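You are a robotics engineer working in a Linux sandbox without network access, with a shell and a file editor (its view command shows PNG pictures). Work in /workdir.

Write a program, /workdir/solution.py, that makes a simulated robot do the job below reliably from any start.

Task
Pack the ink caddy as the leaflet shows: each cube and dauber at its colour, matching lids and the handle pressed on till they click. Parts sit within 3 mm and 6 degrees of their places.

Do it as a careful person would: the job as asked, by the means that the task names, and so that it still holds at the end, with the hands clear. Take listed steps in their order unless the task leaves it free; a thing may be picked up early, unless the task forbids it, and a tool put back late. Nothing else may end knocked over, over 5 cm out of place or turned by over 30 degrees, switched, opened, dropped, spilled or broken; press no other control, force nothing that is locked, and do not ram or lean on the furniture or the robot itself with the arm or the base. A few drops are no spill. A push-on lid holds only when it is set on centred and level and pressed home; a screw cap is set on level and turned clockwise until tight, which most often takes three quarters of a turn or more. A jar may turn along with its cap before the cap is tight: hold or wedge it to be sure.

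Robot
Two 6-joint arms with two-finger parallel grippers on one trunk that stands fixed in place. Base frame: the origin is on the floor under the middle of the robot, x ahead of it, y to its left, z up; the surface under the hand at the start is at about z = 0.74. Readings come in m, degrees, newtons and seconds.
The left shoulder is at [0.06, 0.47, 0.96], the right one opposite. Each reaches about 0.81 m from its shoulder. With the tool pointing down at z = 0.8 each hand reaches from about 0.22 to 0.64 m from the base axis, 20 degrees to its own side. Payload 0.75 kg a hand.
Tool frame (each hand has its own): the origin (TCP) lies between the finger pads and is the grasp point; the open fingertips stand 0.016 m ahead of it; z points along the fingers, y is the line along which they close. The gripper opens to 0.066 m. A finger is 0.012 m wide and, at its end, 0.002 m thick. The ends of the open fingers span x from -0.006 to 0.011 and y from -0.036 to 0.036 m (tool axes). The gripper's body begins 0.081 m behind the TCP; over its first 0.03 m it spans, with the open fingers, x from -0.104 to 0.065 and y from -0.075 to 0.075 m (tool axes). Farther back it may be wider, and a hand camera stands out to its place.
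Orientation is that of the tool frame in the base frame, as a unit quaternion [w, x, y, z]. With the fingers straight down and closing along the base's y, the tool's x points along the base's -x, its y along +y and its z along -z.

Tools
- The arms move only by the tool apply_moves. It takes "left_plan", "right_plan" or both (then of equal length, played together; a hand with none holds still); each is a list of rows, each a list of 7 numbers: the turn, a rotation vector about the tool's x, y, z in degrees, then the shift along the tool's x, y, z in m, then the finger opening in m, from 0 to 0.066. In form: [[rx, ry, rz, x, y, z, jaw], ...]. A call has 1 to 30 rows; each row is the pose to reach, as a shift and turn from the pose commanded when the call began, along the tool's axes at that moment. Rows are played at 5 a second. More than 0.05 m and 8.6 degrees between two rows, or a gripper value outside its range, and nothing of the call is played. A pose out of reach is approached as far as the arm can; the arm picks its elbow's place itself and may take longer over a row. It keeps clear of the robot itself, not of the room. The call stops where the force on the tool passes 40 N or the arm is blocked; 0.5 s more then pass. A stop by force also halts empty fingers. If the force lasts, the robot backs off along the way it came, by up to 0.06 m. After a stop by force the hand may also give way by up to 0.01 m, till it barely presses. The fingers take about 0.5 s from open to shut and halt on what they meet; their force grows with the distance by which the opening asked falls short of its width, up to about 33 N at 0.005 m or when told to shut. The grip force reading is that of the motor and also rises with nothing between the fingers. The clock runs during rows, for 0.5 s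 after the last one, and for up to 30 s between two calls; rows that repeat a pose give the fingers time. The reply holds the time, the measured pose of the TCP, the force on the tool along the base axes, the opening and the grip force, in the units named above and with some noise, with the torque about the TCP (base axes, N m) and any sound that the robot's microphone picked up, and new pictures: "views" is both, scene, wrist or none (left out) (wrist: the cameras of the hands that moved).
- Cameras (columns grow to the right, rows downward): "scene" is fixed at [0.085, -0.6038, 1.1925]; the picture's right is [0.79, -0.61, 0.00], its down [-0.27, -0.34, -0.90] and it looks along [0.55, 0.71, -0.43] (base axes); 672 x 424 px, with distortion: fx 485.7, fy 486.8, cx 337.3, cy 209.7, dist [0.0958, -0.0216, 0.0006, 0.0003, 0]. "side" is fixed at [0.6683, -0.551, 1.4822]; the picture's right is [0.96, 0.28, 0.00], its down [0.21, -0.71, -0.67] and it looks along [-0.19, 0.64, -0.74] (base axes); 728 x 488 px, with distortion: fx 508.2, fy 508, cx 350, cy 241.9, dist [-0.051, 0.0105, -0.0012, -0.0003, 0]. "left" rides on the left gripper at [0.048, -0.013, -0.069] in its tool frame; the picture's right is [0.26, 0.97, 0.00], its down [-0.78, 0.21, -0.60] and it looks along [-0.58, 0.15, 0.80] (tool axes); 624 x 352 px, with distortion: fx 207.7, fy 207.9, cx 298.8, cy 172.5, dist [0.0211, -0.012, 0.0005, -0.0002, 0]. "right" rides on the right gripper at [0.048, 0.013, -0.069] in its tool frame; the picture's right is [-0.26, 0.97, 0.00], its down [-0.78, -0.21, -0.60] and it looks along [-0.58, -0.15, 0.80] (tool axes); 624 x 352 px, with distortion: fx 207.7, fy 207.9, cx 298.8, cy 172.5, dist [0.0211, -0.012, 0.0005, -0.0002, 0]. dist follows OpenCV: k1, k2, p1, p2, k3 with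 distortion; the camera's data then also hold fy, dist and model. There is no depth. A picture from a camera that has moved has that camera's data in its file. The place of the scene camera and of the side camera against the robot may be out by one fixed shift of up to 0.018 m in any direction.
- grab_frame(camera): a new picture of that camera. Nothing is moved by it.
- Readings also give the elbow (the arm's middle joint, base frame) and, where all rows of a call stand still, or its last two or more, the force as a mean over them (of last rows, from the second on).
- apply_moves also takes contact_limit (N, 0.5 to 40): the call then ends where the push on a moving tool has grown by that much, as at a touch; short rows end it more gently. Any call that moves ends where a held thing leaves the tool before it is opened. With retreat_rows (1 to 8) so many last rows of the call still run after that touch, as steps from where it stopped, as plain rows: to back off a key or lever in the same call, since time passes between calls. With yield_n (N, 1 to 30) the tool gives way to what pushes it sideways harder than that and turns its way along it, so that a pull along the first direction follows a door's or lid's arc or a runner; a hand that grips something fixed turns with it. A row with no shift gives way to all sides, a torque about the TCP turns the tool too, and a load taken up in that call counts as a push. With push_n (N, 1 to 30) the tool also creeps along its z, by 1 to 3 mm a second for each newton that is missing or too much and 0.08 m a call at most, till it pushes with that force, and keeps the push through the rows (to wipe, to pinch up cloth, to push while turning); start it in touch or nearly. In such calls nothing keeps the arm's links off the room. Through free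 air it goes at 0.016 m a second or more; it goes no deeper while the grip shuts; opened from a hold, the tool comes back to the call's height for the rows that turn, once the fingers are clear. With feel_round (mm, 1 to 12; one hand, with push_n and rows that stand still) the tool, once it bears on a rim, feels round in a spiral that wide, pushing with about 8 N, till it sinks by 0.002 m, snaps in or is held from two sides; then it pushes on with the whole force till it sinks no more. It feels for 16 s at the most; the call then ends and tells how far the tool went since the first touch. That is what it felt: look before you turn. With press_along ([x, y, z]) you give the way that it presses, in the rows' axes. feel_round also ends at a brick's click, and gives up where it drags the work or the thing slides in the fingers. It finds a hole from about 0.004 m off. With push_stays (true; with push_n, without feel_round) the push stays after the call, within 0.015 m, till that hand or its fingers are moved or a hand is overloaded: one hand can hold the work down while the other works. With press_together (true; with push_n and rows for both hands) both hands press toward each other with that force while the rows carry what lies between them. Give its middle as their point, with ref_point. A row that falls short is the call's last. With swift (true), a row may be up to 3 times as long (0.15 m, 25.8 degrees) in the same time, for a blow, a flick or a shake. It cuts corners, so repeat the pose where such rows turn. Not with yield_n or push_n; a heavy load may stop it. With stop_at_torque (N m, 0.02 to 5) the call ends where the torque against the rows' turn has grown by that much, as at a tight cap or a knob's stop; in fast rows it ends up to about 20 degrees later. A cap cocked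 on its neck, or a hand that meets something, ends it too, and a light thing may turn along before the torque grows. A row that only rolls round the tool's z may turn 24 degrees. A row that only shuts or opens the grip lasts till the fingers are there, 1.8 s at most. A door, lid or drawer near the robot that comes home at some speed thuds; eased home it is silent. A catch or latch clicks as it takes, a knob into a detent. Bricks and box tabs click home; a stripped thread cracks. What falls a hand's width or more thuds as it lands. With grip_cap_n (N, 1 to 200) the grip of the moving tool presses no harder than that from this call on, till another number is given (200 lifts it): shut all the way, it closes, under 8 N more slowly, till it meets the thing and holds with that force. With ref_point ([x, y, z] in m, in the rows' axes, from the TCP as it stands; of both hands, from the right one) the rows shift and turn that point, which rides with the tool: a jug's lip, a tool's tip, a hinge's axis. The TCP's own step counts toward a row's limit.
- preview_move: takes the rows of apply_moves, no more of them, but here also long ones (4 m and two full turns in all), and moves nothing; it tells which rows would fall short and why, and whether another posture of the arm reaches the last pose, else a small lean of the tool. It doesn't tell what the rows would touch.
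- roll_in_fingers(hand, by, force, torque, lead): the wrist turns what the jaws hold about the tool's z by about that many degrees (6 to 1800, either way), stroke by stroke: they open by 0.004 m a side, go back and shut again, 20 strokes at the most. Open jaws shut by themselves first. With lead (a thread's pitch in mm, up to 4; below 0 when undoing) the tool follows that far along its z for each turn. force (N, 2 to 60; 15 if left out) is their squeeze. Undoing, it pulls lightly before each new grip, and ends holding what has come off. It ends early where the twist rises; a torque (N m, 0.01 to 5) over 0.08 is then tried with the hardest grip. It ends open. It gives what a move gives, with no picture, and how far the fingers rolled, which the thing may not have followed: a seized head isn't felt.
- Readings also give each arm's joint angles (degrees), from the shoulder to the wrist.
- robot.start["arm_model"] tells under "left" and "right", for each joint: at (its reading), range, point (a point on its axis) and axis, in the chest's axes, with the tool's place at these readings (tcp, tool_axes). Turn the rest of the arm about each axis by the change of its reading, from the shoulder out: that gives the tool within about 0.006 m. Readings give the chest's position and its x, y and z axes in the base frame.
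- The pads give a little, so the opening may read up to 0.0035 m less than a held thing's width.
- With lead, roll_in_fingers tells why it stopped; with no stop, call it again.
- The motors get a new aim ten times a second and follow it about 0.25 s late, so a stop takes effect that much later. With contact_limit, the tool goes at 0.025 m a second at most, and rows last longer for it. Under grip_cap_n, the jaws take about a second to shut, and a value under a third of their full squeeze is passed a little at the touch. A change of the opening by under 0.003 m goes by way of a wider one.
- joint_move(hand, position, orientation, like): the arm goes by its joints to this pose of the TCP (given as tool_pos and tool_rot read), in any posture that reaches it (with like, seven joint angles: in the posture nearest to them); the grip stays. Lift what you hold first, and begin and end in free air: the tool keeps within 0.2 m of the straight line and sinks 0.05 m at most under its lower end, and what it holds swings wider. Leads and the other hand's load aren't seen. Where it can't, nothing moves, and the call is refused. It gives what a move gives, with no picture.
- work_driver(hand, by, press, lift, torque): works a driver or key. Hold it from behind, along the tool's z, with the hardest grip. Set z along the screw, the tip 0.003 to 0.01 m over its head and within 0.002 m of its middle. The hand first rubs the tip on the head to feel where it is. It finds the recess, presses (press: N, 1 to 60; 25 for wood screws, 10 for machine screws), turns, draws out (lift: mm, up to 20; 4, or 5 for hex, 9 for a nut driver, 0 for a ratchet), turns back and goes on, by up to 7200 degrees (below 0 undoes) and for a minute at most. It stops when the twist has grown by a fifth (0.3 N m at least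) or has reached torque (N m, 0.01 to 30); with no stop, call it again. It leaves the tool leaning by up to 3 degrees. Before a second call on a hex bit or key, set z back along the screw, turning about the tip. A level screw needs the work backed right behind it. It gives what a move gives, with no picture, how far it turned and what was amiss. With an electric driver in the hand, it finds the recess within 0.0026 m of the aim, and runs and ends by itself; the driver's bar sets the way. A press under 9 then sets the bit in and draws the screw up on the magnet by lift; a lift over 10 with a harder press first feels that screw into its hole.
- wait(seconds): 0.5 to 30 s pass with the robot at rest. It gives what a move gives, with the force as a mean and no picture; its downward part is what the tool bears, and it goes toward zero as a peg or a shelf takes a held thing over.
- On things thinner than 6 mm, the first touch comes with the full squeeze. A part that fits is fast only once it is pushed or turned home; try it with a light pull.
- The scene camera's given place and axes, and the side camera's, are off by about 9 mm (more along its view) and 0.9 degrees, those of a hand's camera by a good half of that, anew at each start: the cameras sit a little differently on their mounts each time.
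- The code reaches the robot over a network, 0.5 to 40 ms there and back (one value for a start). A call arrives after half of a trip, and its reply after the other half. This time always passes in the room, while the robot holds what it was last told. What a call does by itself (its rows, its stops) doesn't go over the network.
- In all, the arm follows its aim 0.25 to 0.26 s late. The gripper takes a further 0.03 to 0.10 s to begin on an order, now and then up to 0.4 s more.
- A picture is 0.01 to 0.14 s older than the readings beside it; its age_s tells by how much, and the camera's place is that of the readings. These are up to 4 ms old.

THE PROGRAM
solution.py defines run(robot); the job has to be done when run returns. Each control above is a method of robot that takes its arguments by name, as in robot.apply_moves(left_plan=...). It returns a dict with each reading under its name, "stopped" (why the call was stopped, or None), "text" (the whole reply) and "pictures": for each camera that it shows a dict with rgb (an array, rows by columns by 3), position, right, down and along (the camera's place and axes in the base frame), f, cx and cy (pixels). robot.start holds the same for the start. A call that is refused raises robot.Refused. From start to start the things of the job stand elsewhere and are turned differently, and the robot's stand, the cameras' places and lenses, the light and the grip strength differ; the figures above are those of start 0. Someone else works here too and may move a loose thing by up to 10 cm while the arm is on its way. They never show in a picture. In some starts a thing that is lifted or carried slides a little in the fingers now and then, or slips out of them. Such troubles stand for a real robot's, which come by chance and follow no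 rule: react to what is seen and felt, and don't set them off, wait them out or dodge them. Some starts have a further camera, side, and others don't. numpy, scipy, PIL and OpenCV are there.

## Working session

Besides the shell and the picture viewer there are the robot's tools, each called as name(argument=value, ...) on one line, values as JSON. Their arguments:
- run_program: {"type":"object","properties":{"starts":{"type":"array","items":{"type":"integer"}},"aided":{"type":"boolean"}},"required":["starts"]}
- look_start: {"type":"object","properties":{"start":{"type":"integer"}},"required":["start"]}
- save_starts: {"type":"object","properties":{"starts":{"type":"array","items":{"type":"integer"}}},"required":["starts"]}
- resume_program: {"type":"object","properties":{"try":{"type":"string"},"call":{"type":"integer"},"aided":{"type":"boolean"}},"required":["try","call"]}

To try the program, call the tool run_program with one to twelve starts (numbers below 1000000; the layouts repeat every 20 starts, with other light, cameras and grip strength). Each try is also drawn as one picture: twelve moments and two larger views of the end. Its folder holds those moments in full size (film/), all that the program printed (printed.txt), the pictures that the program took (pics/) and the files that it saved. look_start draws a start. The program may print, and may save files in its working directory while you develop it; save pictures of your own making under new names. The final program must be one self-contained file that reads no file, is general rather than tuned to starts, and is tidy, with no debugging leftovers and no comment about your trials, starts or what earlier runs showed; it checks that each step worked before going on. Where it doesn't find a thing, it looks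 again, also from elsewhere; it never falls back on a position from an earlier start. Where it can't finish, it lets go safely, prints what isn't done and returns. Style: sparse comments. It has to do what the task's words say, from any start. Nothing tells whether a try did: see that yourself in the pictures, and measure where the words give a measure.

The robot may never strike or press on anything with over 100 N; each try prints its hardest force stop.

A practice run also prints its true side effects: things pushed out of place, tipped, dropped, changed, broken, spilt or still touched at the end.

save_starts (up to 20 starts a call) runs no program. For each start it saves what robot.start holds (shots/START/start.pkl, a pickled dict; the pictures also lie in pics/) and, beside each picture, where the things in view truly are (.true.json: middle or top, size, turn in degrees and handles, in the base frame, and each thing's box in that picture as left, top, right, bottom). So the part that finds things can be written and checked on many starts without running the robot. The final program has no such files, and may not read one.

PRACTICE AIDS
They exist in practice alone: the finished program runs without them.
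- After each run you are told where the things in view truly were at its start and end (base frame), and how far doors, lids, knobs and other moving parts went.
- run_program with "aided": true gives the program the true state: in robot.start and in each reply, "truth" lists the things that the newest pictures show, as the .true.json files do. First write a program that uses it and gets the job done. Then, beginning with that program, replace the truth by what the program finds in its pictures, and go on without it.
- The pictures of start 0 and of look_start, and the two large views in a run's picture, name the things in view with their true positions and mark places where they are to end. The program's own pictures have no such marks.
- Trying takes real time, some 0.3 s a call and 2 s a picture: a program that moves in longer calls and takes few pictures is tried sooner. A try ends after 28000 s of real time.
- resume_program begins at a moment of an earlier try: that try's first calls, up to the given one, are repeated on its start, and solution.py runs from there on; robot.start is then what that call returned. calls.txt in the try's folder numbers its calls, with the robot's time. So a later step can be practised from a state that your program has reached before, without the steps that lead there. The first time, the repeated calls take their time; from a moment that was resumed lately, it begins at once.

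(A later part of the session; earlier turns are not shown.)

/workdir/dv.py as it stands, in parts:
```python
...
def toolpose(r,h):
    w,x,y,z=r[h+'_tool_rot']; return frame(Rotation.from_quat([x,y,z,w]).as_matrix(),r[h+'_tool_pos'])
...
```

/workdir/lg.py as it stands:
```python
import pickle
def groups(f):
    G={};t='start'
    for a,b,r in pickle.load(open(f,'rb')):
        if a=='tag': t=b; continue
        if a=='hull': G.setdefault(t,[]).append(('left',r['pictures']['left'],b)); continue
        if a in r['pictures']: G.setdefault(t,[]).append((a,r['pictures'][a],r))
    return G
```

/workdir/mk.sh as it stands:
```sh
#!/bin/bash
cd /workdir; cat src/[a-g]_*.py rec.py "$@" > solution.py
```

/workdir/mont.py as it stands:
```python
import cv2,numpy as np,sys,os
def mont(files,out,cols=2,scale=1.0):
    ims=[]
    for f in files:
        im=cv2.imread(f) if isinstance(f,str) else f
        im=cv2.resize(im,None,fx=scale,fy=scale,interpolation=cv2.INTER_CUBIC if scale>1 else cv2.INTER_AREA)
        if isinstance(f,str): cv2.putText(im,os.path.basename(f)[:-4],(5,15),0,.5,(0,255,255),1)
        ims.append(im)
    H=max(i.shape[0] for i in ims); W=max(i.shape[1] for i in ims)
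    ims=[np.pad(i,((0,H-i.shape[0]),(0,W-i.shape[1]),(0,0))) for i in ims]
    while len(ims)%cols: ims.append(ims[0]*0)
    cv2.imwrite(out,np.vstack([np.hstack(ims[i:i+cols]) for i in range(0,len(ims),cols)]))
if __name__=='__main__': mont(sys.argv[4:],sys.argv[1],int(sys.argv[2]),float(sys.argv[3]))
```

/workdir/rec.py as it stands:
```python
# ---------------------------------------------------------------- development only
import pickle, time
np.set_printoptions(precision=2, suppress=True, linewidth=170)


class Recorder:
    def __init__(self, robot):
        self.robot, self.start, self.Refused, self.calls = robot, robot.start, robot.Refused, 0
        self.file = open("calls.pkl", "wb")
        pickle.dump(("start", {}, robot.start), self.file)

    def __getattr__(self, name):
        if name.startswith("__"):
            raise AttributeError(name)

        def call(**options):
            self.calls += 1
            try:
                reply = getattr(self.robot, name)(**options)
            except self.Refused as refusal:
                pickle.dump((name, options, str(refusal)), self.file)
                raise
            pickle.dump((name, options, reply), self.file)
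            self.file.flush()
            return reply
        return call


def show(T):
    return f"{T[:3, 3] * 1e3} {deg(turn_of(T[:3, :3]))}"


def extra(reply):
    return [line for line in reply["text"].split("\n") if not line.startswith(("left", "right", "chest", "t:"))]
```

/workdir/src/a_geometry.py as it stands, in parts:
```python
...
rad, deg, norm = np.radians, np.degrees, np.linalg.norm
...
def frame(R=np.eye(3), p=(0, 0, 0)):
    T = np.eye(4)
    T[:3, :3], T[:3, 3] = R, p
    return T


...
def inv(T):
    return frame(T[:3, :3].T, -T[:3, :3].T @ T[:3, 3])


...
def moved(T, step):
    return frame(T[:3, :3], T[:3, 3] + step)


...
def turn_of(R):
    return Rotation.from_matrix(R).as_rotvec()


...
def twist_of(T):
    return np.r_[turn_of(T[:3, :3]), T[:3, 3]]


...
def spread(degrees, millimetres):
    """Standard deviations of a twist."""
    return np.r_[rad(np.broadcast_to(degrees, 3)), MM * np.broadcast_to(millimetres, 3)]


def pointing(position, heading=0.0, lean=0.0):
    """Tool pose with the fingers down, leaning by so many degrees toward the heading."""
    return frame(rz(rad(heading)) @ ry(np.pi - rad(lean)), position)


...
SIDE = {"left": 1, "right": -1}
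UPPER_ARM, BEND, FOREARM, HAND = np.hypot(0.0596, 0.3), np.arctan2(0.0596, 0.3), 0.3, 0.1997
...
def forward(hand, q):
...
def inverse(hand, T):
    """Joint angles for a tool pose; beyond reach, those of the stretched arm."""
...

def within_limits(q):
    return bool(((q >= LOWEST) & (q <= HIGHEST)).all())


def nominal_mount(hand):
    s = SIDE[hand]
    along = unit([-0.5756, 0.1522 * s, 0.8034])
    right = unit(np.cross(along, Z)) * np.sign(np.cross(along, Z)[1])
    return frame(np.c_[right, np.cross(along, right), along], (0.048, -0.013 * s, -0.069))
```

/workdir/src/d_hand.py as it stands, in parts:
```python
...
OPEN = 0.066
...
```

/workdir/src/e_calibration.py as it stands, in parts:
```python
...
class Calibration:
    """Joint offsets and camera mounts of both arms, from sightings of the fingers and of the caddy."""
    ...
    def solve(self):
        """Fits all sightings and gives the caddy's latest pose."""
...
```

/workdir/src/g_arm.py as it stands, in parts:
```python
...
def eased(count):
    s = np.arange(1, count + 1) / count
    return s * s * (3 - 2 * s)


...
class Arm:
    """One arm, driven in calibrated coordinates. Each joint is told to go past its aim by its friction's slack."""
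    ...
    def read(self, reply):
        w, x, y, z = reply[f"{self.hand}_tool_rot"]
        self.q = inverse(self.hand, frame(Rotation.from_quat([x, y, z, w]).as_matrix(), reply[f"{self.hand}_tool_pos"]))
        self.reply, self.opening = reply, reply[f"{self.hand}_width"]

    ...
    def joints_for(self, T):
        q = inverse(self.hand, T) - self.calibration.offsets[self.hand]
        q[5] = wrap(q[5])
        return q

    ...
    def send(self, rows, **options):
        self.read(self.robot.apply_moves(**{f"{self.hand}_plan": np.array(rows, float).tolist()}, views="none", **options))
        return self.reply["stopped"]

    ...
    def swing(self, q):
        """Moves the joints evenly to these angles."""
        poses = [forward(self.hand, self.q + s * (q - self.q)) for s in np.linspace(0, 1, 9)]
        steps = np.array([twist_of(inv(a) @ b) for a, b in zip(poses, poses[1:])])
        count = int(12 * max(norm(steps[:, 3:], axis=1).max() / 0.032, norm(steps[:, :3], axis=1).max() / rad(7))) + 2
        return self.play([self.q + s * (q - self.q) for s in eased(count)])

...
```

run_program(starts=[0], aided=true)

```text
start 0: the program ran to its end; ended at 64 s after 26 calls; force stops 0; side effects: none; picture: runs/007_start0/film.png
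truly, at the start (base frame, m): weighted ink caddy middle [0.518, 0.055, 0.756], turned -90.0 degrees; red ink cube middle [0.41, 0.31, 0.755], turned 129.0 degrees; red dauber middle [0.763, 0.341, 0.764], turned -71.0 degrees; orange ink cube middle [0.523, 0.382, 0.759], turned -88.0 degrees; orange dauber middle [0.59, 0.271, 0.773], turned -88.0 degrees; yellow ink cube middle [0.454, 0.207, 0.759], turned -1.0 degrees; yellow dauber middle [0.588, 0.351, 0.773], turned -88.0 degrees; green ink cube middle [0.493, 0.267, 0.759], turned -20.0 degrees; green dauber middle [0.643, 0.206, 0.753], turned 134.0 degrees; blue ink cube middle [0.524, 0.33, 0.759], turned -88.0 degrees; blue dauber middle [0.604, 0.504, 0.764], turned 123.0 degrees; purple ink cube middle [0.408, 0.457, 0.756], turned 43.0 degrees; purple dauber middle [0.639, 0.35, 0.748], turned -84.0 degrees; red lid middle [0.515, -0.271, 0.754], turned 75.0 degrees; orange lid middle [0.428, -0.295, 0.752], turned -80.0 degrees; yellow lid middle [0.578, -0.083, 0.752], turned -153.0 degrees
truly, at the end (base frame, m): weighted ink caddy middle [0.518, 0.055, 0.756], turned -90.0 degrees; red ink cube middle [0.41, 0.31, 0.755], turned 129.0 degrees; orange ink cube middle [0.523, 0.382, 0.759], turned -88.0 degrees; orange dauber middle [0.59, 0.271, 0.773], turned -88.0 degrees; yellow ink cube middle [0.454, 0.207, 0.759], turned -1.0 degrees; yellow dauber middle [0.588, 0.351, 0.773], turned -88.0 degrees; green ink cube middle [0.493, 0.267, 0.759], turned -20.0 degrees; green dauber middle [0.643, 0.206, 0.753], turned 134.0 degrees; blue ink cube middle [0.524, 0.33, 0.759], turned -88.0 degrees; blue dauber middle [0.604, 0.504, 0.764], turned 123.0 degrees; purple ink cube middle [0.408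, 0.457, 0.756], turned 43.0 degrees; purple dauber middle [0.639, 0.35, 0.748], turned -84.0 degrees; red lid middle [0.515, -0.271, 0.754], turned 75.0 degrees; orange lid middle [0.428, -0.295, 0.752], turned -80.0 degrees; yellow lid middle [0.578, -0.083, 0.752], turned -153.0 degrees; green lid middle [0.447, -0.109, 0.754], turned -78.0 degrees
t go 5.3 [ 0.46 -0.02  0.86] miss [-1.27 -0.94 -6.98] [ 0.05  0.69 -0.07 -0.07  0.18 -0.09] True
caddy [531.86  49.27 739.79] [ 0.14  0.12 87.13] 0.9013377122689576 226.23576577950837
right go 11.2 [ 0.33 -0.4   0.98] miss [-1.1  -0.15  2.45] [-0.23 -0.91  0.39  0.37 -0.33 -0.38] True
left go 14.1 [0.46 0.1  0.93] miss [ 0.4 -0.4 -2.7] [-0.03  0.42 -0.24  0.09  0.05 -0.09] True
caddy [524.95  62.31 736.62] [ 1.2  -4.1  87.32] 0.7106587816678948 211.06565815536476
left go 17.2 [0.5  0.08 0.86] miss [-1.17  1.16 -1.33] [-0.02 -0.11  0.43  0.03 -0.08  0.04] True
caddy [525.66  55.84 740.17] [ 0.12 -0.49 90.5 ] 0.7885741136473453 212.91501068478323
left go 22.1 [0.47 0.05 0.8 ] miss [0.89 0.49 2.28] [-0.09 -0.37  0.3  -0.04 -0.22  0.03] True
caddy [525.16  55.67 740.42] [-0.38 -0.33 90.96] 0.9258074741993519 130.53885386210862
left line 25.6 [0.47 0.05 0.76] miss [-1.45 -0.58  7.74] [ 0.11 -0.6  -0.44  0.26  1.43 -0.29] [-3.4, 5.3, -0.3] True stopped in row 12 (left hand): the force on the tool changed by as much as was asked; the commanded pose now lies on the row's line, as far along as the tool got
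floor [-1.26 51.8  15.74] ["stopped in row 12 (left hand): the force on the tool changed by as much as was asked; the commanded pose now lies on the row's line, as far along as the tool got"]
left line 31.4 [0.28 0.02 0.77] miss [0.7  1.45 5.41] [-0.02 -0.74  0.24 -0.27  0.58  0.02] [3.7, -8.7, -3.2] True None
left line 33.1 [0.29 0.02 0.84] miss [ 0.07  0.4  -0.31] [-0.01 -0.03  0.14 -0.05 -0.11  0.01] [-1.1, 1.2, -3.2] True None
left go 36.6 [0.38 0.04 0.9 ] miss [-0.07 -0.12  2.12] [ 0.04 -0.27  0.08 -0.06 -0.03  0.2 ] True
caddy [525.02  56.93 740.17] [-1.02 -0.71 90.73] 0.6359774542510195 188.88530391255279
left go 40.9 [0.38 0.05 0.83] miss [-0.11  0.21 -3.31] [-0.    0.4  -0.06 -0.01 -0.1   0.04] True
caddy [524.37  56.49 740.61] [ 0.02 -0.16 90.97] 0.789391903393193 146.0375021277407
left go 47.2 [0.33 0.4  0.98] miss [-0.31  1.05  2.86] [-0.3  -0.57 -0.02  0.16  0.12 -0.15] True
right go 52.9 [0.38 0.   0.87] miss [-2.14  1.04 -3.58] [ 0.03  0.67 -0.58  0.6   0.47 -0.18] True
caddy [523.89  57.89 740.59] [ 0.1   0.11 90.87] 0.8260695856610457 151.9968037616324
right go 57.6 [ 0.38 -0.    0.83] miss [-0.71 -0.8  -6.87] [-0.09  0.68  0.06  0.33 -0.24 -0.56] True
caddy [523.11  57.04 740.4 ] [ 0.15 -0.25 90.47] 0.888577566460133 166.16400492804487
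right go 64.2 [ 0.33 -0.4   0.98] miss [-2.35 -0.21  3.84] [-0.08 -1.24  0.44  0.23 -0.09 -0.  ] True
calls 26
```

```bash
cd /workdir && cat > exp2.py <<'E'
def run(robot):
    cal = Calibration(); rng = np.random.default_rng(1); data = []
    for hand in SIDE:
        A = Arm(robot, hand, cal); s = SIDE[hand]
        def jm(T):
            x, y, z, w = Rotation.from_matrix(T[:3, :3]).as_quat()
            A.read(robot.joint_move(hand=hand, position=T[:3, 3].tolist(), orientation=[w, x, y, z])); return inverse(hand, T)
        if s == 1:
            A2 = Arm(robot, "right", cal); A2.swing(A2.joints_for(pointing((.3, -.45, 1.))))
        c = jm(pointing((.35, .2 * s, .97))); data.append((hand, 'jm', c, A.q, A.reply["t"]))
        def to(c1, n, hold, tag):
            nonlocal c
            o = inv(forward(hand, c)); rows = []
            for e in eased(n):
                st = twist_of(o @ forward(hand, c + e * (c1 - c))); rows.append([*deg(st[:3]), *st[3:], OPEN])
            A.send(rows + rows[-1:] * hold); c = c1; data.append((hand, tag, c, A.q, A.reply["t"]))
        for k in range(22):
            while True:
                T = pointing((rng.uniform(.28, .58), s * rng.uniform(-.08, .42), rng.uniform(.89, .93)), -s * rng.uniform(-40, 90), rng.uniform(0, 35))
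                c1 = inverse(hand, T)
                if within_limits(c1) and c1[2] > rad(30) and abs(c1 - c).max() < rad(75) and norm(twist_of(inv(forward(hand, c)) @ T)[:3]) < rad(85): break
            to(c1, 26, 1, 'swing')
            if k % 4 == 0: to(c, 1, 9, 'wait')
            to(inverse(hand, moved(T, -.03 * Z)), 4, 1, 'down')
            d = rad(rng.normal(size=6) * [.5, 1, .8, .5, .5, .5])
            to(c + d, 1, 1, 'small'); to(c + d * .2, 1, 1, 'more')
        jm(pointing((.3, .45 * s, 1.)))
    pickle.dump(data, open('id.pkl', 'wb'))
E
./mk.sh exp2.py
```

```text
(no output)
```

run_program(starts=[0,7,12], aided=true)

```text
start 0: the program ran to its end; ended at 453 s after 193 calls; force stops 0; side effects: none; picture: runs/008_start0/film.png
truly, at the start (base frame, m): weighted ink caddy middle [0.518, 0.055, 0.756], turned -90.0 degrees; red ink cube middle [0.41, 0.31, 0.755], turned 129.0 degrees; red dauber middle [0.763, 0.341, 0.764], turned -71.0 degrees; orange ink cube middle [0.523, 0.382, 0.759], turned -88.0 degrees; orange dauber middle [0.59, 0.271, 0.773], turned -88.0 degrees; yellow ink cube middle [0.454, 0.207, 0.759], turned -1.0 degrees; yellow dauber middle [0.588, 0.351, 0.773], turned -88.0 degrees; green ink cube middle [0.493, 0.267, 0.759], turned -20.0 degrees; green dauber middle [0.643, 0.206, 0.753], turned 134.0 degrees; blue ink cube middle [0.524, 0.33, 0.759], turned -88.0 degrees; blue dauber middle [0.604, 0.504, 0.764], turned 123.0 degrees; purple ink cube middle [0.408, 0.457, 0.756], turned 43.0 degrees; purple dauber middle [0.639, 0.35, 0.748], turned -84.0 degrees; red lid middle [0.515, -0.271, 0.754], turned 75.0 degrees; orange lid middle [0.428, -0.295, 0.752], turned -80.0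 degrees; yellow lid middle [0.578, -0.083, 0.752], turned -153.0 degrees
truly, at the end (base frame, m): weighted ink caddy middle [0.518, 0.055, 0.756], turned -90.0 degrees; red ink cube middle [0.41, 0.31, 0.755], turned 129.0 degrees; red dauber middle [0.763, 0.341, 0.764], turned -71.0 degrees; orange ink cube middle [0.523, 0.382, 0.759], turned -88.0 degrees; orange dauber middle [0.59, 0.271, 0.773], turned -88.0 degrees; yellow ink cube middle [0.454, 0.207, 0.759], turned -1.0 degrees; yellow dauber middle [0.588, 0.351, 0.773], turned -88.0 degrees; green ink cube middle [0.493, 0.267, 0.759], turned -20.0 degrees; green dauber middle [0.643, 0.206, 0.753], turned 134.0 degrees; blue ink cube middle [0.524, 0.33, 0.759], turned -88.0 degrees; blue dauber middle [0.604, 0.504, 0.764], turned 123.0 degrees; purple ink cube middle [0.408, 0.457, 0.756], turned 43.0 degrees; purple dauber middle [0.639, 0.35, 0.748], turned -84.0 degrees; red lid middle [0.515, -0.271, 0.754], turned 75.0 degrees; orange lid middle [0.428, -0.295, 0.752], turned -80.0 degrees; yellow lid middle [0.578, -0.083, 0.752], turned -153.0 degrees

start 7: the program ran to its end; ended at 454 s after 193 calls; force stops 0; side effects: none; picture: runs/008_start7/film.png
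truly, at the start (base frame, m): weighted ink caddy middle [0.531, 0.058, 0.756], turned 85.0 degrees; red ink cube middle [0.405, 0.346, 0.75], turned 150.0 degrees; red dauber middle [0.65, 0.374, 0.748], turned -90.0 degrees; orange ink cube middle [0.533, 0.45, 0.759], turned 82.0 degrees; orange dauber middle [0.563, 0.267, 0.773], turned 122.0 degrees; yellow ink cube middle [0.402, 0.253, 0.75], turned 115.0 degrees; yellow dauber middle [0.647, 0.3, 0.764], turned 159.0 degrees; green ink cube middle [0.506, 0.211, 0.759], turned 1.0 degrees; green dauber middle [0.655, 0.234, 0.748], turned 96.0 degrees; blue ink cube middle [0.534, 0.33, 0.759], turned -90.0 degrees; blue dauber middle [0.599, 0.483, 0.764], turned -125.0 degrees; purple ink cube middle [0.472, 0.432, 0.759], turned -62.0 degrees; purple dauber middle [0.598, 0.31, 0.773], turned -90.0 degrees; red lid middle [0.491, -0.389, 0.745], turned 145.0 degrees; orange lid middle [0.424, -0.314, 0.751], turned 147.0 degrees; yellow lid middle [0.543, -0.144, 0.754], turned -92.0 degrees
truly, at the end (base frame, m): weighted ink caddy middle [0.531, 0.058, 0.756], turned 85.0 degrees; red ink cube middle [0.405, 0.346, 0.75], turned 150.0 degrees; red dauber middle [0.65, 0.374, 0.748], turned -90.0 degrees; orange ink cube middle [0.533, 0.45, 0.759], turned 82.0 degrees; orange dauber middle [0.563, 0.267, 0.773], turned 122.0 degrees; yellow ink cube middle [0.402, 0.253, 0.75], turned 115.0 degrees; yellow dauber middle [0.647, 0.3, 0.764], turned 159.0 degrees; green ink cube middle [0.506, 0.211, 0.759], turned 1.0 degrees; green dauber middle [0.655, 0.234, 0.748], turned 96.0 degrees; blue ink cube middle [0.534, 0.33, 0.759], turned -90.0 degrees; blue dauber middle [0.599, 0.483, 0.764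], turned -125.0 degrees; purple ink cube middle [0.472, 0.432, 0.759], turned -62.0 degrees; purple dauber middle [0.598, 0.31, 0.773], turned -90.0 degrees; red lid middle [0.491, -0.389, 0.745], turned 145.0 degrees; orange lid middle [0.424, -0.314, 0.751], turned 147.0 degrees; yellow lid middle [0.543, -0.144, 0.754], turned -92.0 degrees

start 12: the program ran to its end; ended at 454 s after 193 calls; force stops 0; side effects: none; picture: runs/008_start12/film.png
truly, at the start (base frame, m): weighted ink caddy middle [0.507, 0.059, 0.756], turned -106.0 degrees; red ink cube middle [0.416, 0.411, 0.754], turned 11.0 degrees; red dauber middle [0.63, 0.534, 0.764], turned -67.0 degrees; orange ink cube middle [0.534, 0.402, 0.759], turned -90.0 degrees; orange dauber middle [0.635, 0.286, 0.764], turned 164.0 degrees; yellow ink cube middle [0.326, 0.207, 0.75], turned 28.0 degrees; yellow dauber middle [0.598, 0.35, 0.773], turned -90.0 degrees; green ink cube middle [0.534, 0.258, 0.759], turned -90.0 degrees; green dauber middle [0.598, 0.23, 0.773], turned -90.0 degrees; blue ink cube middle [0.551, 0.321, 0.759], turned 90.0 degrees; blue dauber middle [0.696, 0.375, 0.764], turned 55.0 degrees; purple ink cube middle [0.395, 0.512, 0.75], turned -87.0 degrees; purple dauber middle [0.644, 0.38, 0.764], turned -34.0 degrees; red lid middle [0.498, -0.358, 0.751], turned -180.0 degrees; orange lid middle [0.304, -0.331, 0.745], turned 128.0 degrees; yellow lid middle [0.515, -0.154, 0.754], turned -88.0 degrees
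truly, at the end (base frame, m): weighted ink caddy middle [0.507, 0.059, 0.756], turned -106.0 degrees; red ink cube middle [0.416, 0.411, 0.754], turned 11.0 degrees; red dauber middle [0.63, 0.534, 0.764], turned -67.0 degrees; orange ink cube middle [0.534, 0.402, 0.759], turned -90.0 degrees; orange dauber middle [0.635, 0.286, 0.764], turned 164.0 degrees; yellow ink cube middle [0.326, 0.207, 0.75], turned 28.0 degrees; yellow dauber middle [0.598, 0.35, 0.773], turned -90.0 degrees; green ink cube middle [0.534, 0.258, 0.759], turned -90.0 degrees; green dauber middle [0.598, 0.23, 0.773], turned -90.0 degrees; blue ink cube middle [0.551, 0.321, 0.759], turned 90.0 degrees; blue dauber middle [0.696, 0.375, 0.764], turned 55.0 degrees; purple ink cube middle [0.395, 0.512, 0.75], turned -87.0 degrees; purple dauber middle [0.644, 0.38, 0.764], turned -34.0 degrees; red lid middle [0.498, -0.358, 0.751], turned -180.0 degrees; orange lid middle [0.304, -0.331, 0.745], turned 128.0 degrees; yellow lid middle [0.515, -0.154, 0.754], turned -88.0 degrees
```

```bash
ls /workdir/runs
```

```text
002_start0
003_start0
004_start0
005_start7
006_start7
007_start0
008_start0
008_start12
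008_start7
```

```bash
cd /workdir && ls -la --time-style=full-iso runs/008_start*/id.pkl && cat > t19.py <<'E'
from dv import *
for s in (0,7,12):
  D=pickle.load(open(f'runs/008_start{s}/id.pkl','rb'))
  for hand in SIDE:
    d=[x for x in D if x[0]==hand]
    c=np.array([x[2] for x in d]); q=np.array([x[3] for x in d]); tag=np.array([x[1] for x in d])
    dq=np.diff(q,axis=0,prepend=q[:1]); print(s,hand,'wait creep',deg(abs(dq[tag=='wait']).mean(0)))
    for j in range(6):
        ok=abs(dq[:,j])>rad(.08); ok&=tag!='wait'; sg=np.sign(dq[:,j]); up,lo=np.sin(q[:,1]+BEND),np.sin(q[:,1]+q[:,2])
        g={1:[up,lo],2:[lo]}.get(j,[]); g=g+[np.ones(len(q))]
        A=np.array([sg]+g+[sg*x for x in g[:-1]]).T
        y=deg(c-q)[:,j]; x=np.linalg.lstsq(A[ok],y[ok],rcond=None)[0]; r=y-A@x
        print('  j',j,x,'rms',{t:(round(float((r*sg)[ok&(tag==t)].mean()),2),round(float(r[ok&(tag==t)].std()),2)) for t in('swing','down','small','more') if (ok&(tag==t)).any()})
E
python3 t19.py
```

```text
-rw-r--r-- 1 agent agent 32243 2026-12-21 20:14:23.225280934 +0000 runs/008_start0/id.pkl
-rw-r--r-- 1 agent agent 32243 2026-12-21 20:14:24.157492906 +0000 runs/008_start12/id.pkl
-rw-r--r-- 1 agent agent 32243 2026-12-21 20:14:23.020943584 +0000 runs/008_start7/id.pkl
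0 left wait creep [0.03 0.06 0.13 0.07 0.05 0.08]
  j 0 [ 0.13 -0.01] rms {'swing': (0.03, 0.08), 'down': (-0.08, 0.14), 'small': (0.02, 0.09), 'more': (-0.04, 0.12)}
  j 1 [ 3.39 -1.88  4.03 -3.69  1.06 -3.49] rms {'swing': (0.1, 0.35), 'down': (0.04, 0.08), 'small': (0.07, 0.17), 'more': (-0.32, 0.69)}
  j 2 [ 1.02 -0.18 -0.18 -0.65] rms {'swing': (0.09, 0.19), 'down': (0.05, 0.15), 'small': (-0.08, 0.22), 'more': (-0.17, 0.29)}
  j 3 [0.07 0.15] rms {'swing': (0.06, 0.17), 'down': (0.16, 0.19), 'small': (-0.11, 0.22), 'more': (-0.16, 0.21)}
  j 4 [ 0.17 -0.03] rms {'swing': (0.11, 0.29), 'down': (0.06, 0.21), 'small': (-0.08, 0.2), 'more': (-0.21, 0.32)}
  j 5 [ 0.12 -0.06] rms {'swing': (0.12, 0.23), 'down': (0.13, 0.26), 'small': (-0.09, 0.22), 'more': (-0.23, 0.29)}
0 right wait creep [0.01 0.06 0.1  0.03 0.06 0.07]
  j 0 [ 0.1  -0.03] rms {'swing': (0.01, 0.09), 'down': (-0.04, 0.06), 'small': (0.01, 0.06), 'more': (-0.02, 0.07)}
  j 1 [-2.19  0.18 -3.27  1.77 -0.71  3.84] rms {'swing': (0.11, 0.41), 'down': (-0.04, 0.42), 'small': (-0.1, 0.38), 'more': (0.0, 0.15)}
  j 2 [-0.23 -0.63  0.17  0.67] rms {'swing': (0.05, 0.2), 'down': (-0.01, 0.14), 'small': (0.01, 0.23), 'more': (-0.09, 0.21)}
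  j 3 [0.04 0.  ] rms {'swing': (0.11, 0.24), 'down': (0.07, 0.21), 'small': (-0.09, 0.14), 'more': (-0.21, 0.31)}
  j 4 [ 0.13 -0.06] rms {'swing': (0.13, 0.25), 'down': (0.05, 0.14), 'small': (-0.1, 0.23), 'more': (-0.15, 0.29)}
  j 5 [ 0.09 -0.03] rms {'swing': (0.09, 0.31), 'down': (0.08, 0.23), 'small': (-0.06, 0.18), 'more': (-0.15, 0.33)}
7 left wait creep [0.04 0.07 0.1  0.09 0.09 0.08]
  j 0 [ 0.17 -0.  ] rms {'swing': (0.03, 0.12), 'down': (-0.04, 0.06), 'small': (-0.03, 0.11), 'more': (-0.01, 0.06)}
  j 1 [ 1.67 -1.19  0.71 -1.31  1.18 -1.39] rms {'swing': (-0.03, 0.22), 'down': (0.04, 0.14), 'small': (-0.01, 0.13), 'more': (-0.01, 0.12)}
  j 2 [ 0.31 -1.49  0.96  0.02] rms {'swing': (0.06, 0.25), 'down': (0.08, 0.21), 'small': (-0.03, 0.22), 'more': (-0.15, 0.26)}
  j 3 [0.   0.08] rms {'swing': (0.07, 0.25), 'down': (0.11, 0.26), 'small': (-0.06, 0.17), 'more': (-0.16, 0.24)}
  j 4 [ 0.14 -0.07] rms {'swing': (0.1, 0.27), 'down': (0.06, 0.23), 'small': (-0.02, 0.24), 'more': (-0.21, 0.34)}
  j 5 [ 0. -0.] rms {'swing': (0.09, 0.3), 'down': (0.09, 0.3), 'small': (-0.04, 0.25), 'more': (-0.15, 0.27)}
7 right wait creep [0.02 0.07 0.13 0.03 0.09 0.06]
  j 0 [ 0.12 -0.03] rms {'swing': (0.04, 0.09), 'down': (-0.04, 0.08), 'small': (0.0, 0.09), 'more': (-0.05, 0.12)}
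  j 1 [ 1.75 -1.31  0.83 -1.27  0.53 -1.15] rms {'swing': (0.09, 0.26), 'down': (0.12, 0.25), 'small': (-0.26, 0.64), 'more': (-0.04, 0.15)}
  j 2 [ 0.32  0.85 -1.11  0.16] rms {'swing': (0.04, 0.31), 'down': (0.06, 0.39), 'small': (-0.08, 0.49), 'more': (-0.06, 0.33)}
  j 3 [ 0.01 -0.02] rms {'swing': (0.05, 0.2), 'down': (0.11, 0.24), 'small': (-0.01, 0.23), 'more': (-0.23, 0.38)}
  j 4 [ 0.14 -0.14] rms {'swing': (0.02, 0.27), 'down': (0.06, 0.3), 'small': (-0.02, 0.27), 'more': (-0.1, 0.3)}
  j 5 [ 0.08 -0.03] rms {'swing': (0.12, 0.27), 'down': (0.11, 0.32), 'small': (-0.03, 0.2), 'more': (-0.26, 0.45)}
12 left wait creep [0.04 0.07 0.14 0.11 0.12 0.13]
  j 0 [0.15 0.02] rms {'swing': (0.02, 0.07), 'down': (-0.08, 0.06), 'small': (0.02, 0.11), 'more': (-0.01, 0.06)}
  j 1 [ 1.6  -1.23  0.45 -1.03  1.06 -1.35] rms {'swing': (0.04, 0.12), 'down': (0.0, 0.11), 'small': (-0.03, 0.32), 'more': (-0.09, 0.36)}
  j 2 [ 0.89  0.08 -0.42 -0.51] rms {'swing': (0.1, 0.21), 'down': (0.05, 0.18), 'small': (-0.2, 0.43), 'more': (-0.13, 0.33)}
  j 3 [0.06 0.1 ] rms {'swing': (0.08, 0.23), 'down': (0.13, 0.3), 'small': (-0.11, 0.25), 'more': (-0.14, 0.28)}
  j 4 [ 0.12 -0.04] rms {'swing': (0.09, 0.2), 'down': (0.03, 0.17), 'small': (-0.03, 0.26), 'more': (-0.15, 0.27)}
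  j 5 [ 0.11 -0.03] rms {'swing': (0.01, 0.23), 'down': (0.11, 0.24), 'small': (-0.01, 0.27), 'more': (-0.19, 0.36)}
12 right wait creep [0.02 0.07 0.09 0.07 0.06 0.1 ]
  j 0 [ 0.11 -0.05] rms {'swing': (0.02, 0.06), 'down': (-0.05, 0.06), 'small': (-0.0, 0.06), 'more': (-0.01, 0.08)}
  j 1 [ 1.41 -1.28 -0.49 -0.26  0.91 -0.84] rms {'swing': (-0.01, 0.19), 'down': (0.02, 0.17), 'small': (0.02, 0.1), 'more': (-0.08, 0.33)}
  j 2 [ 0.41 -0.02 -0.32 -0.16] rms {'swing': (0.05, 0.18), 'down': (0.11, 0.27), 'small': (-0.09, 0.24), 'more': (-0.14, 0.26)}
  j 3 [ 0.08 -0.03] rms {'swing': (0.05, 0.17), 'down': (0.12, 0.22), 'small': (-0.14, 0.25), 'more': (-0.09, 0.19)}
  j 4 [ 0.07 -0.13] rms {'swing': (0.04, 0.23), 'down': (0.1, 0.23), 'small': (-0.17, 0.25), 'more': (-0.06, 0.26)}
  j 5 [0.08 0.01] rms {'swing': (0.09, 0.22), 'down': (0.08, 0.23), 'small': (-0.06, 0.27), 'more': (-0.14, 0.29)}
```

```bash
cd /workdir && cat > t20.py <<'E'
from dv import *
D=pickle.load(open(f'runs/008_start0/id.pkl','rb'))
d=[x for x in D if x[0]=='left'][:42]
c=np.array([x[2] for x in d]); q=np.array([x[3] for x in d])
for i in range(1,len(d)):
    print(f'{d[i][1]:6}{d[i][4]-d[i-1][4]:4.1f}',' | '.join(f'{deg(c[i,j]-c[i-1,j]):6.2f} {deg(q[i,j]-q[i-1,j]):6.2f} {deg(c[i,j]-q[i,j]):5.2f}' for j in range(6)))
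E
python3 t20.py
```

```text
swing  5.9 -21.62 -21.31 -0.09 |  -0.30  -0.14 -0.30 |  13.51  13.74  0.08 |   0.19   0.21 -0.00 | -14.16 -14.51 -0.14 | -53.16 -52.85 -0.21
wait   2.5   0.00  -0.03 -0.06 |   0.00   0.07 -0.37 |   0.00   0.07  0.01 |   0.00   0.01 -0.01 |   0.00  -0.03 -0.11 |   0.00  -0.04 -0.18
down   1.6   0.00  -0.08  0.02 |   2.92   2.75 -0.20 |   2.49   2.28  0.22 |   0.01  -0.04  0.04 |  -5.40  -5.49 -0.03 |  -0.02  -0.07 -0.13
small  0.9   0.01  -0.03  0.06 |   0.55   0.53 -0.18 |  -0.59  -0.03 -0.34 |  -0.08   0.07 -0.11 |  -0.24   0.07 -0.34 |   0.30  -0.07  0.24
more   1.0   0.00  -0.00  0.06 |   0.11   0.23 -0.31 |  -0.12  -0.02 -0.44 |  -0.02  -0.14  0.01 |  -0.05  -0.20 -0.20 |   0.06   0.08  0.22
swing  5.9  15.48  15.46  0.08 |  -3.69  -1.98 -2.01 |  -2.40  -2.17 -0.67 |  25.33  24.88  0.46 |  -7.24  -7.08 -0.36 | -53.07 -52.30 -0.55
down   1.5   0.00   0.02  0.07 |   2.85   1.00 -0.16 |   2.55   1.71  0.17 |   2.37   2.40  0.44 |  -4.83  -4.94 -0.25 |  -3.39  -3.50 -0.44
small  1.0  -0.09   0.02 -0.03 |  -0.42   0.03 -0.62 |   0.17   0.26  0.08 |   0.11   0.51  0.04 |   1.06   0.58  0.23 |  -0.56  -1.08  0.09
more   0.9  -0.02   0.01 -0.06 |  -0.08  -0.10 -0.60 |   0.03   0.23 -0.11 |   0.02  -0.00  0.06 |   0.21  -0.02  0.46 |  -0.11  -0.01 -0.01
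swing  5.9  16.77  16.58  0.13 |  36.92  36.99 -0.67 | -66.65 -66.41 -0.35 | -21.38 -21.38  0.06 |  23.07  23.85 -0.33 |  48.19  48.05  0.14
down   1.6   0.00   0.02  0.10 |   0.88   0.72 -0.51 |   4.10   3.37  0.37 |   0.27   0.10  0.23 |  -4.95  -4.77 -0.51 |  -0.64  -0.41 -0.09
small  0.9  -0.04   0.00  0.06 |  -0.94  -0.04 -1.42 |  -0.08   0.17  0.13 |   0.05   0.05  0.22 |   0.02  -0.11 -0.38 |  -0.25  -0.28 -0.06
more   0.9  -0.01   0.04  0.02 |  -0.19  -0.05 -1.56 |  -0.02   0.09  0.02 |   0.01  -0.10  0.33 |   0.00   0.09 -0.47 |  -0.05   0.07 -0.19
swing  6.0   5.75   5.68  0.09 | -18.92 -17.73 -2.75 |  31.57  31.30  0.29 |   2.96   2.97  0.32 | -21.36 -21.38 -0.45 |   1.28   1.25 -0.16
down   1.5   0.00   0.00  0.08 |   2.18   0.01 -0.58 |   2.41   2.46  0.24 |   1.02   0.75  0.59 |  -4.51  -4.42 -0.54 |  -1.31  -0.99 -0.48
small  1.1  -0.62  -0.38 -0.16 |  -0.31  -0.03 -0.87 |   0.04   0.33 -0.05 |   0.14   0.39  0.34 |  -0.49  -0.71 -0.32 |  -0.55  -0.79 -0.25
more   1.0  -0.12  -0.15 -0.14 |  -0.06  -0.03 -0.90 |   0.01   0.01 -0.06 |   0.03   0.11  0.26 |  -0.10   0.04 -0.47 |  -0.11  -0.21 -0.14
swing  5.9  -5.37  -5.41 -0.10 |  -9.91  -8.23 -2.58 |  13.91  13.41  0.45 |   1.82   1.99  0.09 |  -6.09  -5.87 -0.68 |  -0.40  -0.68  0.14
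wait   2.5   0.00  -0.03 -0.07 |   0.00  -0.08 -2.50 |   0.00   0.12  0.33 |   0.00   0.04  0.05 |   0.00  -0.03 -0.65 |   0.00  -0.06  0.20
down   1.6   0.00   0.02 -0.09 |   2.80   0.49 -0.19 |   2.00   2.32  0.01 |   2.20   1.66  0.60 |  -4.66  -5.10 -0.21 |  -2.49  -1.49 -0.80
small  0.9   0.13  -0.07  0.11 |   1.22   1.25 -0.22 |  -0.24  -0.01 -0.21 |  -0.41   0.40 -0.21 |   0.38   0.13  0.03 |   0.13  -1.05  0.38
more   0.9   0.03   0.05  0.09 |   0.24   0.36 -0.33 |  -0.05  -0.01 -0.25 |  -0.08  -0.52  0.23 |   0.08   0.16 -0.05 |   0.03   0.52 -0.11
swing  6.0 -51.14 -50.82 -0.22 | -10.70  -9.01 -2.02 |   2.88   2.66 -0.03 |  11.12  10.92  0.43 |  34.15  33.54  0.56 | -61.99 -61.73 -0.37
down   1.5   0.00  -0.07 -0.15 |   2.65   0.66 -0.03 |   2.47   2.56 -0.12 |   1.44   1.62  0.25 |  -4.58  -4.19  0.17 |  -2.69  -2.78 -0.28
small  0.9   0.39   0.16  0.07 |   0.19   0.33 -0.17 |  -1.30  -0.67 -0.75 |  -0.60  -0.53  0.18 |   0.44   0.47  0.14 |   0.34   0.10 -0.04
more   0.9   0.08   0.01  0.14 |   0.04   0.12 -0.25 |  -0.26  -0.32 -0.69 |  -0.12  -0.06  0.12 |   0.09   0.18  0.05 |   0.07   0.12 -0.08
swing  6.0   9.55   9.47  0.22 |  11.91  11.99 -0.34 | -24.75 -24.51 -0.93 |  -9.00  -8.84 -0.04 |   4.04   3.85  0.24 |  33.89  33.57  0.23
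down   1.5   0.00   0.21  0.01 |   1.96   1.94 -0.32 |   2.70   1.69  0.08 |   0.90   0.39  0.47 |  -4.44  -4.12 -0.08 |  -1.69  -1.05 -0.41
small  1.0  -0.16  -0.01 -0.14 |  -0.95  -0.02 -1.24 |   0.01   0.07  0.01 |  -0.56  -0.24  0.14 |  -0.55  -0.39 -0.23 |   0.73   0.04  0.28
more   0.9  -0.03  -0.06 -0.11 |  -0.19  -0.01 -1.43 |   0.00   0.03 -0.02 |  -0.11   0.02  0.01 |  -0.11  -0.03 -0.31 |   0.15   0.03  0.40
swing  5.9  -0.99  -0.95 -0.15 | -32.71 -32.32 -1.81 |  47.59  47.17  0.40 |   9.38   8.91  0.48 |  -2.20  -2.34 -0.17 | -37.52 -36.65 -0.47
down   1.6   0.00   0.01 -0.16 |   3.92   2.15 -0.04 |   2.45   2.44  0.42 |   2.55   2.59  0.44 |  -5.61  -5.37 -0.41 |  -3.95  -3.96 -0.46
small  0.9   0.45   0.33 -0.04 |  -0.24   0.08 -0.36 |  -0.50  -0.06 -0.03 |   0.12  -0.02  0.58 |   0.35   0.06 -0.12 |   0.33   0.11 -0.24
more   0.9   0.09   0.24 -0.19 |  -0.05  -0.03 -0.37 |  -0.10   0.09 -0.22 |   0.02   0.04  0.56 |   0.07  -0.17  0.12 |   0.07   0.33 -0.50
swing  6.0   4.61   4.18  0.24 |  32.28  32.22 -0.31 | -57.16 -56.49 -0.89 | -22.87 -22.01 -0.30 |  15.27  15.50 -0.12 |  65.63  64.79  0.34
wait   2.5   0.00   0.05  0.19 |   0.00   0.02 -0.34 |   0.00  -0.11 -0.78 |   0.00  -0.12 -0.18 |   0.00  -0.05 -0.07 |   0.00   0.10  0.24
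down   1.5   0.00   0.01  0.18 |   1.93   2.08 -0.48 |   2.61   1.57  0.26 |   0.31   0.07  0.07 |  -4.51  -4.24 -0.35 |  -0.64  -0.25 -0.15
small  1.0   0.05   0.09  0.14 |  -0.03  -0.02 -0.49 |   0.14   0.28  0.12 |  -0.84  -0.87  0.10 |   0.41  -0.10  0.17 |  -0.29  -0.49  0.05
more   0.9   0.01   0.02  0.13 |  -0.01   0.02 -0.51 |   0.03   0.14  0.01 |  -0.17  -0.02 -0.05 |   0.08   0.07  0.19 |  -0.06  -0.12  0.12
swing  6.0  20.19  20.17  0.15 |   9.65   9.68 -0.54 | -23.40 -22.68 -0.70 |  -5.76  -5.76 -0.04 |  24.37  24.34  0.21 | -10.55 -10.29 -0.15
down   1.5   0.00  -0.01  0.17 |   1.28   1.15 -0.42 |   3.42   2.60  0.13 |   0.01   0.03 -0.07 |  -4.70  -4.32 -0.17 |  -0.03  -0.12 -0.06
```

```bash
cd /workdir && cat > t21.py <<'E'
from dv import *
def load(f):
    out=[]
    with open(f,'rb') as h:
        while True:
            try: out.append(pickle.load(h))
            except EOFError: return out
L=load('runs/007_start0/calls.pkl')
np.set_printoptions(precision=3)
for n,o,r in L[1:]:
    if n=='grab_frame':
        h=o['camera']; p=r['pictures'][h]; print({k:v for k,v in p.items() if k!='rgb'}, list(r)); break
last=None
for n,o,r in L[1:]:
    if n=='apply_moves': last=r; continue
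    h=o['camera']; p=r['pictures'][h]; Cm=frame(np.c_[p['right'],p['down'],p['along']],p['position'])
    T=toolpose(last,h); qj=rad(np.array(last[h+'_joint angles'])[[0,1,3,4,5,6]]); qc=inverse(h,Cm@inv(nominal_mount(h)))
    print(h,'cam-tool',twist_of(inv(T)@Cm@inv(nominal_mount(h)))*[57.3,57.3,57.3,1e3,1e3,1e3],'qj-qT',deg(qj-inverse(h,T)),'qj-qc',deg(qj-qc), (forward(h,qj)-T)[:3,3]*1e3)
E
python3 t21.py
```

```text
{'position': array([ 0.387, -0.036,  0.993]), 'right': array([-0.263,  0.965,  0.022]), 'down': array([0.727, 0.183, 0.661]), 'along': array([ 0.634,  0.19 , -0.75 ]), 'f': 207.7, 'cx': 298.8, 'cy': 172.5, 'fy': 207.9, 'dist': array([ 0.021, -0.012,  0.001, -0.   ,  0.   ]), 'model': 'radial', 'age_s': 0.035} ['stopped', 'text', 'taken', 'truth', 'pictures']
right cam-tool [-0.075 -0.189 -0.068 -0.265 -0.1   -0.158] qj-qT [ 0.063  0.023  0.026 -0.007 -0.052 -0.072] qj-qc [ 0.082  0.29  -0.464 -0.012  0.372  0.008] [-0.415  0.475 -0.36 ]
right cam-tool [-0.104 -0.125 -0.044  0.151 -0.436 -0.484] qj-qT [ 0.037  0.052  0.011 -0.015  0.076 -0.139] qj-qc [ 0.122  0.24  -0.279 -0.154  0.299  0.054] [-0.531 -0.079 -0.659]
left cam-tool [-0.073  0.016 -0.099  1.065  0.665 -1.606] qj-qT [-0.055  0.028 -0.02  -0.031  0.128  0.029] qj-qc [-0.04   0.377 -0.348  0.036  0.077 -0.069] [ 0.153  0.723 -0.196]
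left cam-tool [-0.034  0.001 -0.038  0.593 -0.127 -1.788] qj-qT [ 0.068  0.039 -0.083 -0.033  0.076 -0.037] qj-qc [ 0.053  0.381 -0.407  0.009  0.063 -0.112] [-0.336 -0.492  0.026]
left cam-tool [-0.157  0.037 -0.041  0.744  0.889 -1.959] qj-qT [ 0.051  0.07  -0.212  0.038  0.227 -0.105] qj-qc [-0.012  0.452 -0.606  0.127  0.08  -0.245] [-0.329 -0.458  0.316]
left cam-tool [-0.114 -0.007 -0.076  0.956  1.258 -1.572] qj-qT [ 0.054 -0.015  0.015 -0.011  0.065 -0.068] qj-qc [ 0.016  0.361 -0.365  0.064 -0.025 -0.193] [-0.526 -0.045  0.069]
left cam-tool [-0.025 -0.047 -0.056  0.859 -0.426 -1.691] qj-qT [ 0.049 -0.043  0.06  -0.06  -0.023 -0.031] qj-qc [ 0.007  0.334 -0.319 -0.029  0.026 -0.147] [-0.328 -0.038  0.101]
right cam-tool [-0.079 -0.04  -0.048 -0.12  -0.401 -0.339] qj-qT [-0.012 -0.036  0.025  0.092 -0.033 -0.101] qj-qc [ 0.022  0.172 -0.305  0.085  0.179 -0.014] [-0.122  0.173  0.23 ]
right cam-tool [-0.007 -0.141  0.002 -0.2   -0.186 -0.274] qj-qT [-0.04   0.058 -0.089 -0.102  0.063  0.045] qj-qc [-0.016  0.145 -0.21  -0.121  0.238  0.078] [ 0.64  -0.304 -0.128]
```

```bash
cd /workdir && cat > t22.py <<'E'
from dv import *
def jac(hand,q):
    T=forward(hand,q); return np.array([np.r_[turn_of(forward(hand,q+d)[:3,:3]@T[:3,:3].T),(forward(hand,q+d)-T)[:3,3]] for d in np.eye(6)*1e-6]).T/1e-6
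def feats(hand,q):
    T=forward(hand,q); J=jac(hand,q); ax=J[:3].T
    lz=np.cross(ax,T[:3,2])[:,2]; lx=np.cross(ax,T[:3,0])[:,2]
    return np.sin(q[1]+BEND),np.sin(q[1]+q[2]),lz,lx
rows=[]
for s in (0,7,12):
  D=pickle.load(open(f'runs/008_start{s}/id.pkl','rb'))
  for i in range(1,len(D)):
    h,tag,c,q,t=D[i]
    if tag in('jm','wait'): continue
    rows.append((s,h,tag,c,q,q-D[i-1][3],c-D[i-1][2],feats(h,q)))
for j in range(6):
    R=[r for r in rows if abs(r[5][j])>rad(.5) and r[5][j]*r[6][j]>0 and r[4][4]>rad(25) and r[4][2]>rad(35)]
    y=np.array([deg(r[3]-r[4])[j] for r in R]); sg=np.sign([r[5][j] for r in R])
    F=np.array([[r[7][0],r[7][1],r[7][2][j],r[7][3][j]] for r in R]); use={0:[],1:[0,1,2],2:[1,2]}.get(j,[2,3]); F=F[:,use]
    def f(x): tau=F@x[2:]; return tau+sg*(x[0]+x[1]*abs(tau))-y
    x=least_squares(f,np.r_[.2,.1,-np.ones(len(use))*.3],loss='soft_l1',f_scale=.1).x; r=f(x)
    print(j,len(R),x,'rms',r.std().round(2),'mad',np.median(abs(r)).round(2),{k:(-r*sg)[[a[:2]==k for a in R]].mean().round(2).item() for k in itertools.product((0,7,12),SIDE)},{k:(-r*sg)[[a[2]==k for a in R]].mean().round(2).item() for k in('swing','down','small')})
E
python3 t22.py
```

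```text
0 148 [0.14 0.1 ] rms 0.09 mad 0.06 {(0, 'left'): 0.02, (0, 'right'): -0.04, (7, 'left'): 0.05, (7, 'right'): 0.0, (12, 'left'): 0.02, (12, 'right'): -0.02} {'swing': 0.01, 'down': nan, 'small': -0.02}
1 269 [ 0.41  0.53 -1.06 -0.76  0.28] rms 0.14 mad 0.09 {(0, 'left'): -0.03, (0, 'right'): 0.05, (7, 'left'): -0.01, (7, 'right'): 0.09, (12, 'left'): -0.08, (12, 'right'): 0.03} {'swing': -0.01, 'down': 0.01, 'small': 0.02}
2 299 [ 0.41  0.02 -0.44 -0.12] rms 0.26 mad 0.14 {(0, 'left'): 0.08, (0, 'right'): -0.06, (7, 'left'): -0.02, (7, 'right'): 0.1, (12, 'left'): 0.07, (12, 'right'): -0.07} {'swing': 0.03, 'down': 0.03, 'small': -0.06}
3 201 [ 0.01  1.49  0.11 -0.13] rms 0.21 mad 0.14 {(0, 'left'): 0.03, (0, 'right'): 0.0, (7, 'left'): -0.03, (7, 'right'): -0.06, (12, 'left'): 0.04, (12, 'right'): 0.02} {'swing': 0.0, 'down': 0.07, 'small': -0.08}
4 277 [ 0.19 -0.25  0.62  0.07] rms 0.22 mad 0.14 {(0, 'left'): 0.03, (0, 'right'): 0.01, (7, 'left'): 0.02, (7, 'right'): 0.03, (12, 'left'): -0.04, (12, 'right'): -0.02} {'swing': 0.02, 'down': 0.02, 'small': -0.1}
5 236 [ 0.12 19.65  2.68 -0.18] rms 0.27 mad 0.17 {(0, 'left'): 0.07, (0, 'right'): -0.01, (7, 'left'): -0.1, (7, 'right'): -0.01, (12, 'left'): 0.01, (12, 'right'): 0.01} {'swing': 0.01, 'down': 0.1, 'small': -0.13}/workdir/t22.py:21: RuntimeWarning: Mean of empty slice.
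  print(j,len(R),x,'rms',r.std().round(2),'mad',np.median(abs(r)).round(2),{k:(-r*sg)[[a[:2]==k for a in R]].mean().round(2).item() for k in itertools.product((0,7,12),SIDE)},{k:(-r*sg)[[a[2]==k for a in R]].mean().round(2).item() for k in('swing','down','small')})
numpy/_core/_methods.py:144: RuntimeWarning: invalid value encountered in scalar divide
  ret = ret.dtype.type(ret / rcount)
```

```bash
cd /workdir && python3 - <<'E'
s=open('src/a_geometry.py').read()
s=s.replace('''def within_limits(q):''','''def jacobian(hand, q):
    """Twist of the tool, in its own frame, for each joint."""
    back = inv(forward(hand, q))
    return np.array([twist_of(back @ forward(hand, q + step)) for step in np.eye(6) * 1e-6]).T / 1e-6


def joints_read(hand, reply):
    """Joint angles from both the joints' and the tool's readings."""
    q = rad(reply[f"{hand}_joint angles"])[[0, 1, 3, 4, 5, 6]]
    w, x, y, z = reply[f"{hand}_tool_rot"]
    read = frame(Rotation.from_quat([x, y, z, w]).as_matrix(), reply[f"{hand}_tool_pos"])
    J = jacobian(hand, q) / spread(0.06, 0.1)[:, None]
    miss = twist_of(inv(forward(hand, q)) @ read) / spread(0.06, 0.1)
    return q + np.linalg.solve(J.T @ J + np.eye(6) / rad(0.045) ** 2, J.T @ miss)


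def within_limits(q):''')
open('src/a_geometry.py','w').write(s)
s=open('src/g_arm.py').read()
a=s.index('        w, x, y, z = reply'); b=s.index('        self.reply, self.opening')
s=s[:a]+'        self.q = joints_read(self.hand, reply)\n'+s[b:]
open('src/g_arm.py','w').write(s)
E
cat > exp2.py <<'E'
def run(robot):
    cal = Calibration(); rng = np.random.default_rng(1); data = []
    A2 = Arm(robot, "right", cal); A2.swing(A2.joints_for(pointing((.3, -.45, 1.))))
    hand = 'left'; A = Arm(robot, hand, cal)
    T = pointing((.35, .04, .83), -30, 10)
    x, y, z, w = Rotation.from_matrix(T[:3, :3]).as_quat()
    A.read(robot.joint_move(hand=hand, position=T[:3, 3].tolist(), orientation=[w, x, y, z])); c = inverse(hand, T)
    def to(c1, n, hold, tag):
        nonlocal c
        o = inv(forward(hand, c)); rows = []
        for e in eased(n):
            st = twist_of(o @ forward(hand, c + e * (c1 - c))); rows.append([*deg(st[:3]), *st[3:], OPEN])
        A.send(rows + rows[-1:] * hold); c = c1; data.append((hand, tag, c, A.q, A.reply["t"]))
    def wait(t):
        A.read(robot.wait(seconds=t)); data.append((hand, 'wait', c, A.q, A.reply["t"]))
    for k in range(3): wait(1)
    for d in (2, -2):
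        to(c + rad(d) * np.array([1, 1.5, -1, 1, 1, 1]), 1, 0, 'step')
        for t in (.5, .5, .5, 1, 2, 4): wait(t)
    for d in [1] * 16 + [-1] * 16:
        to(c + rad(d) * np.array([.05, .2, -.1, .1, .1, .1]), 1, 3, 'stair')
    pickle.dump(data, open('id.pkl', 'wb'))
    c = np.array([x[2] for x in data]); q = np.array([x[3] for x in data]); d = data
    for i in range(1, len(d)):
        print(f'{d[i][1]:6}{d[i][4]-d[i-1][4]:4.1f}', ' | '.join(f'{deg(q[i,j]-q[i-1,j]):6.2f} {deg(c[i,j]-q[i,j]):5.2f}' for j in range(6)))
E
./mk.sh exp2.py
```

```text
(no output)
```

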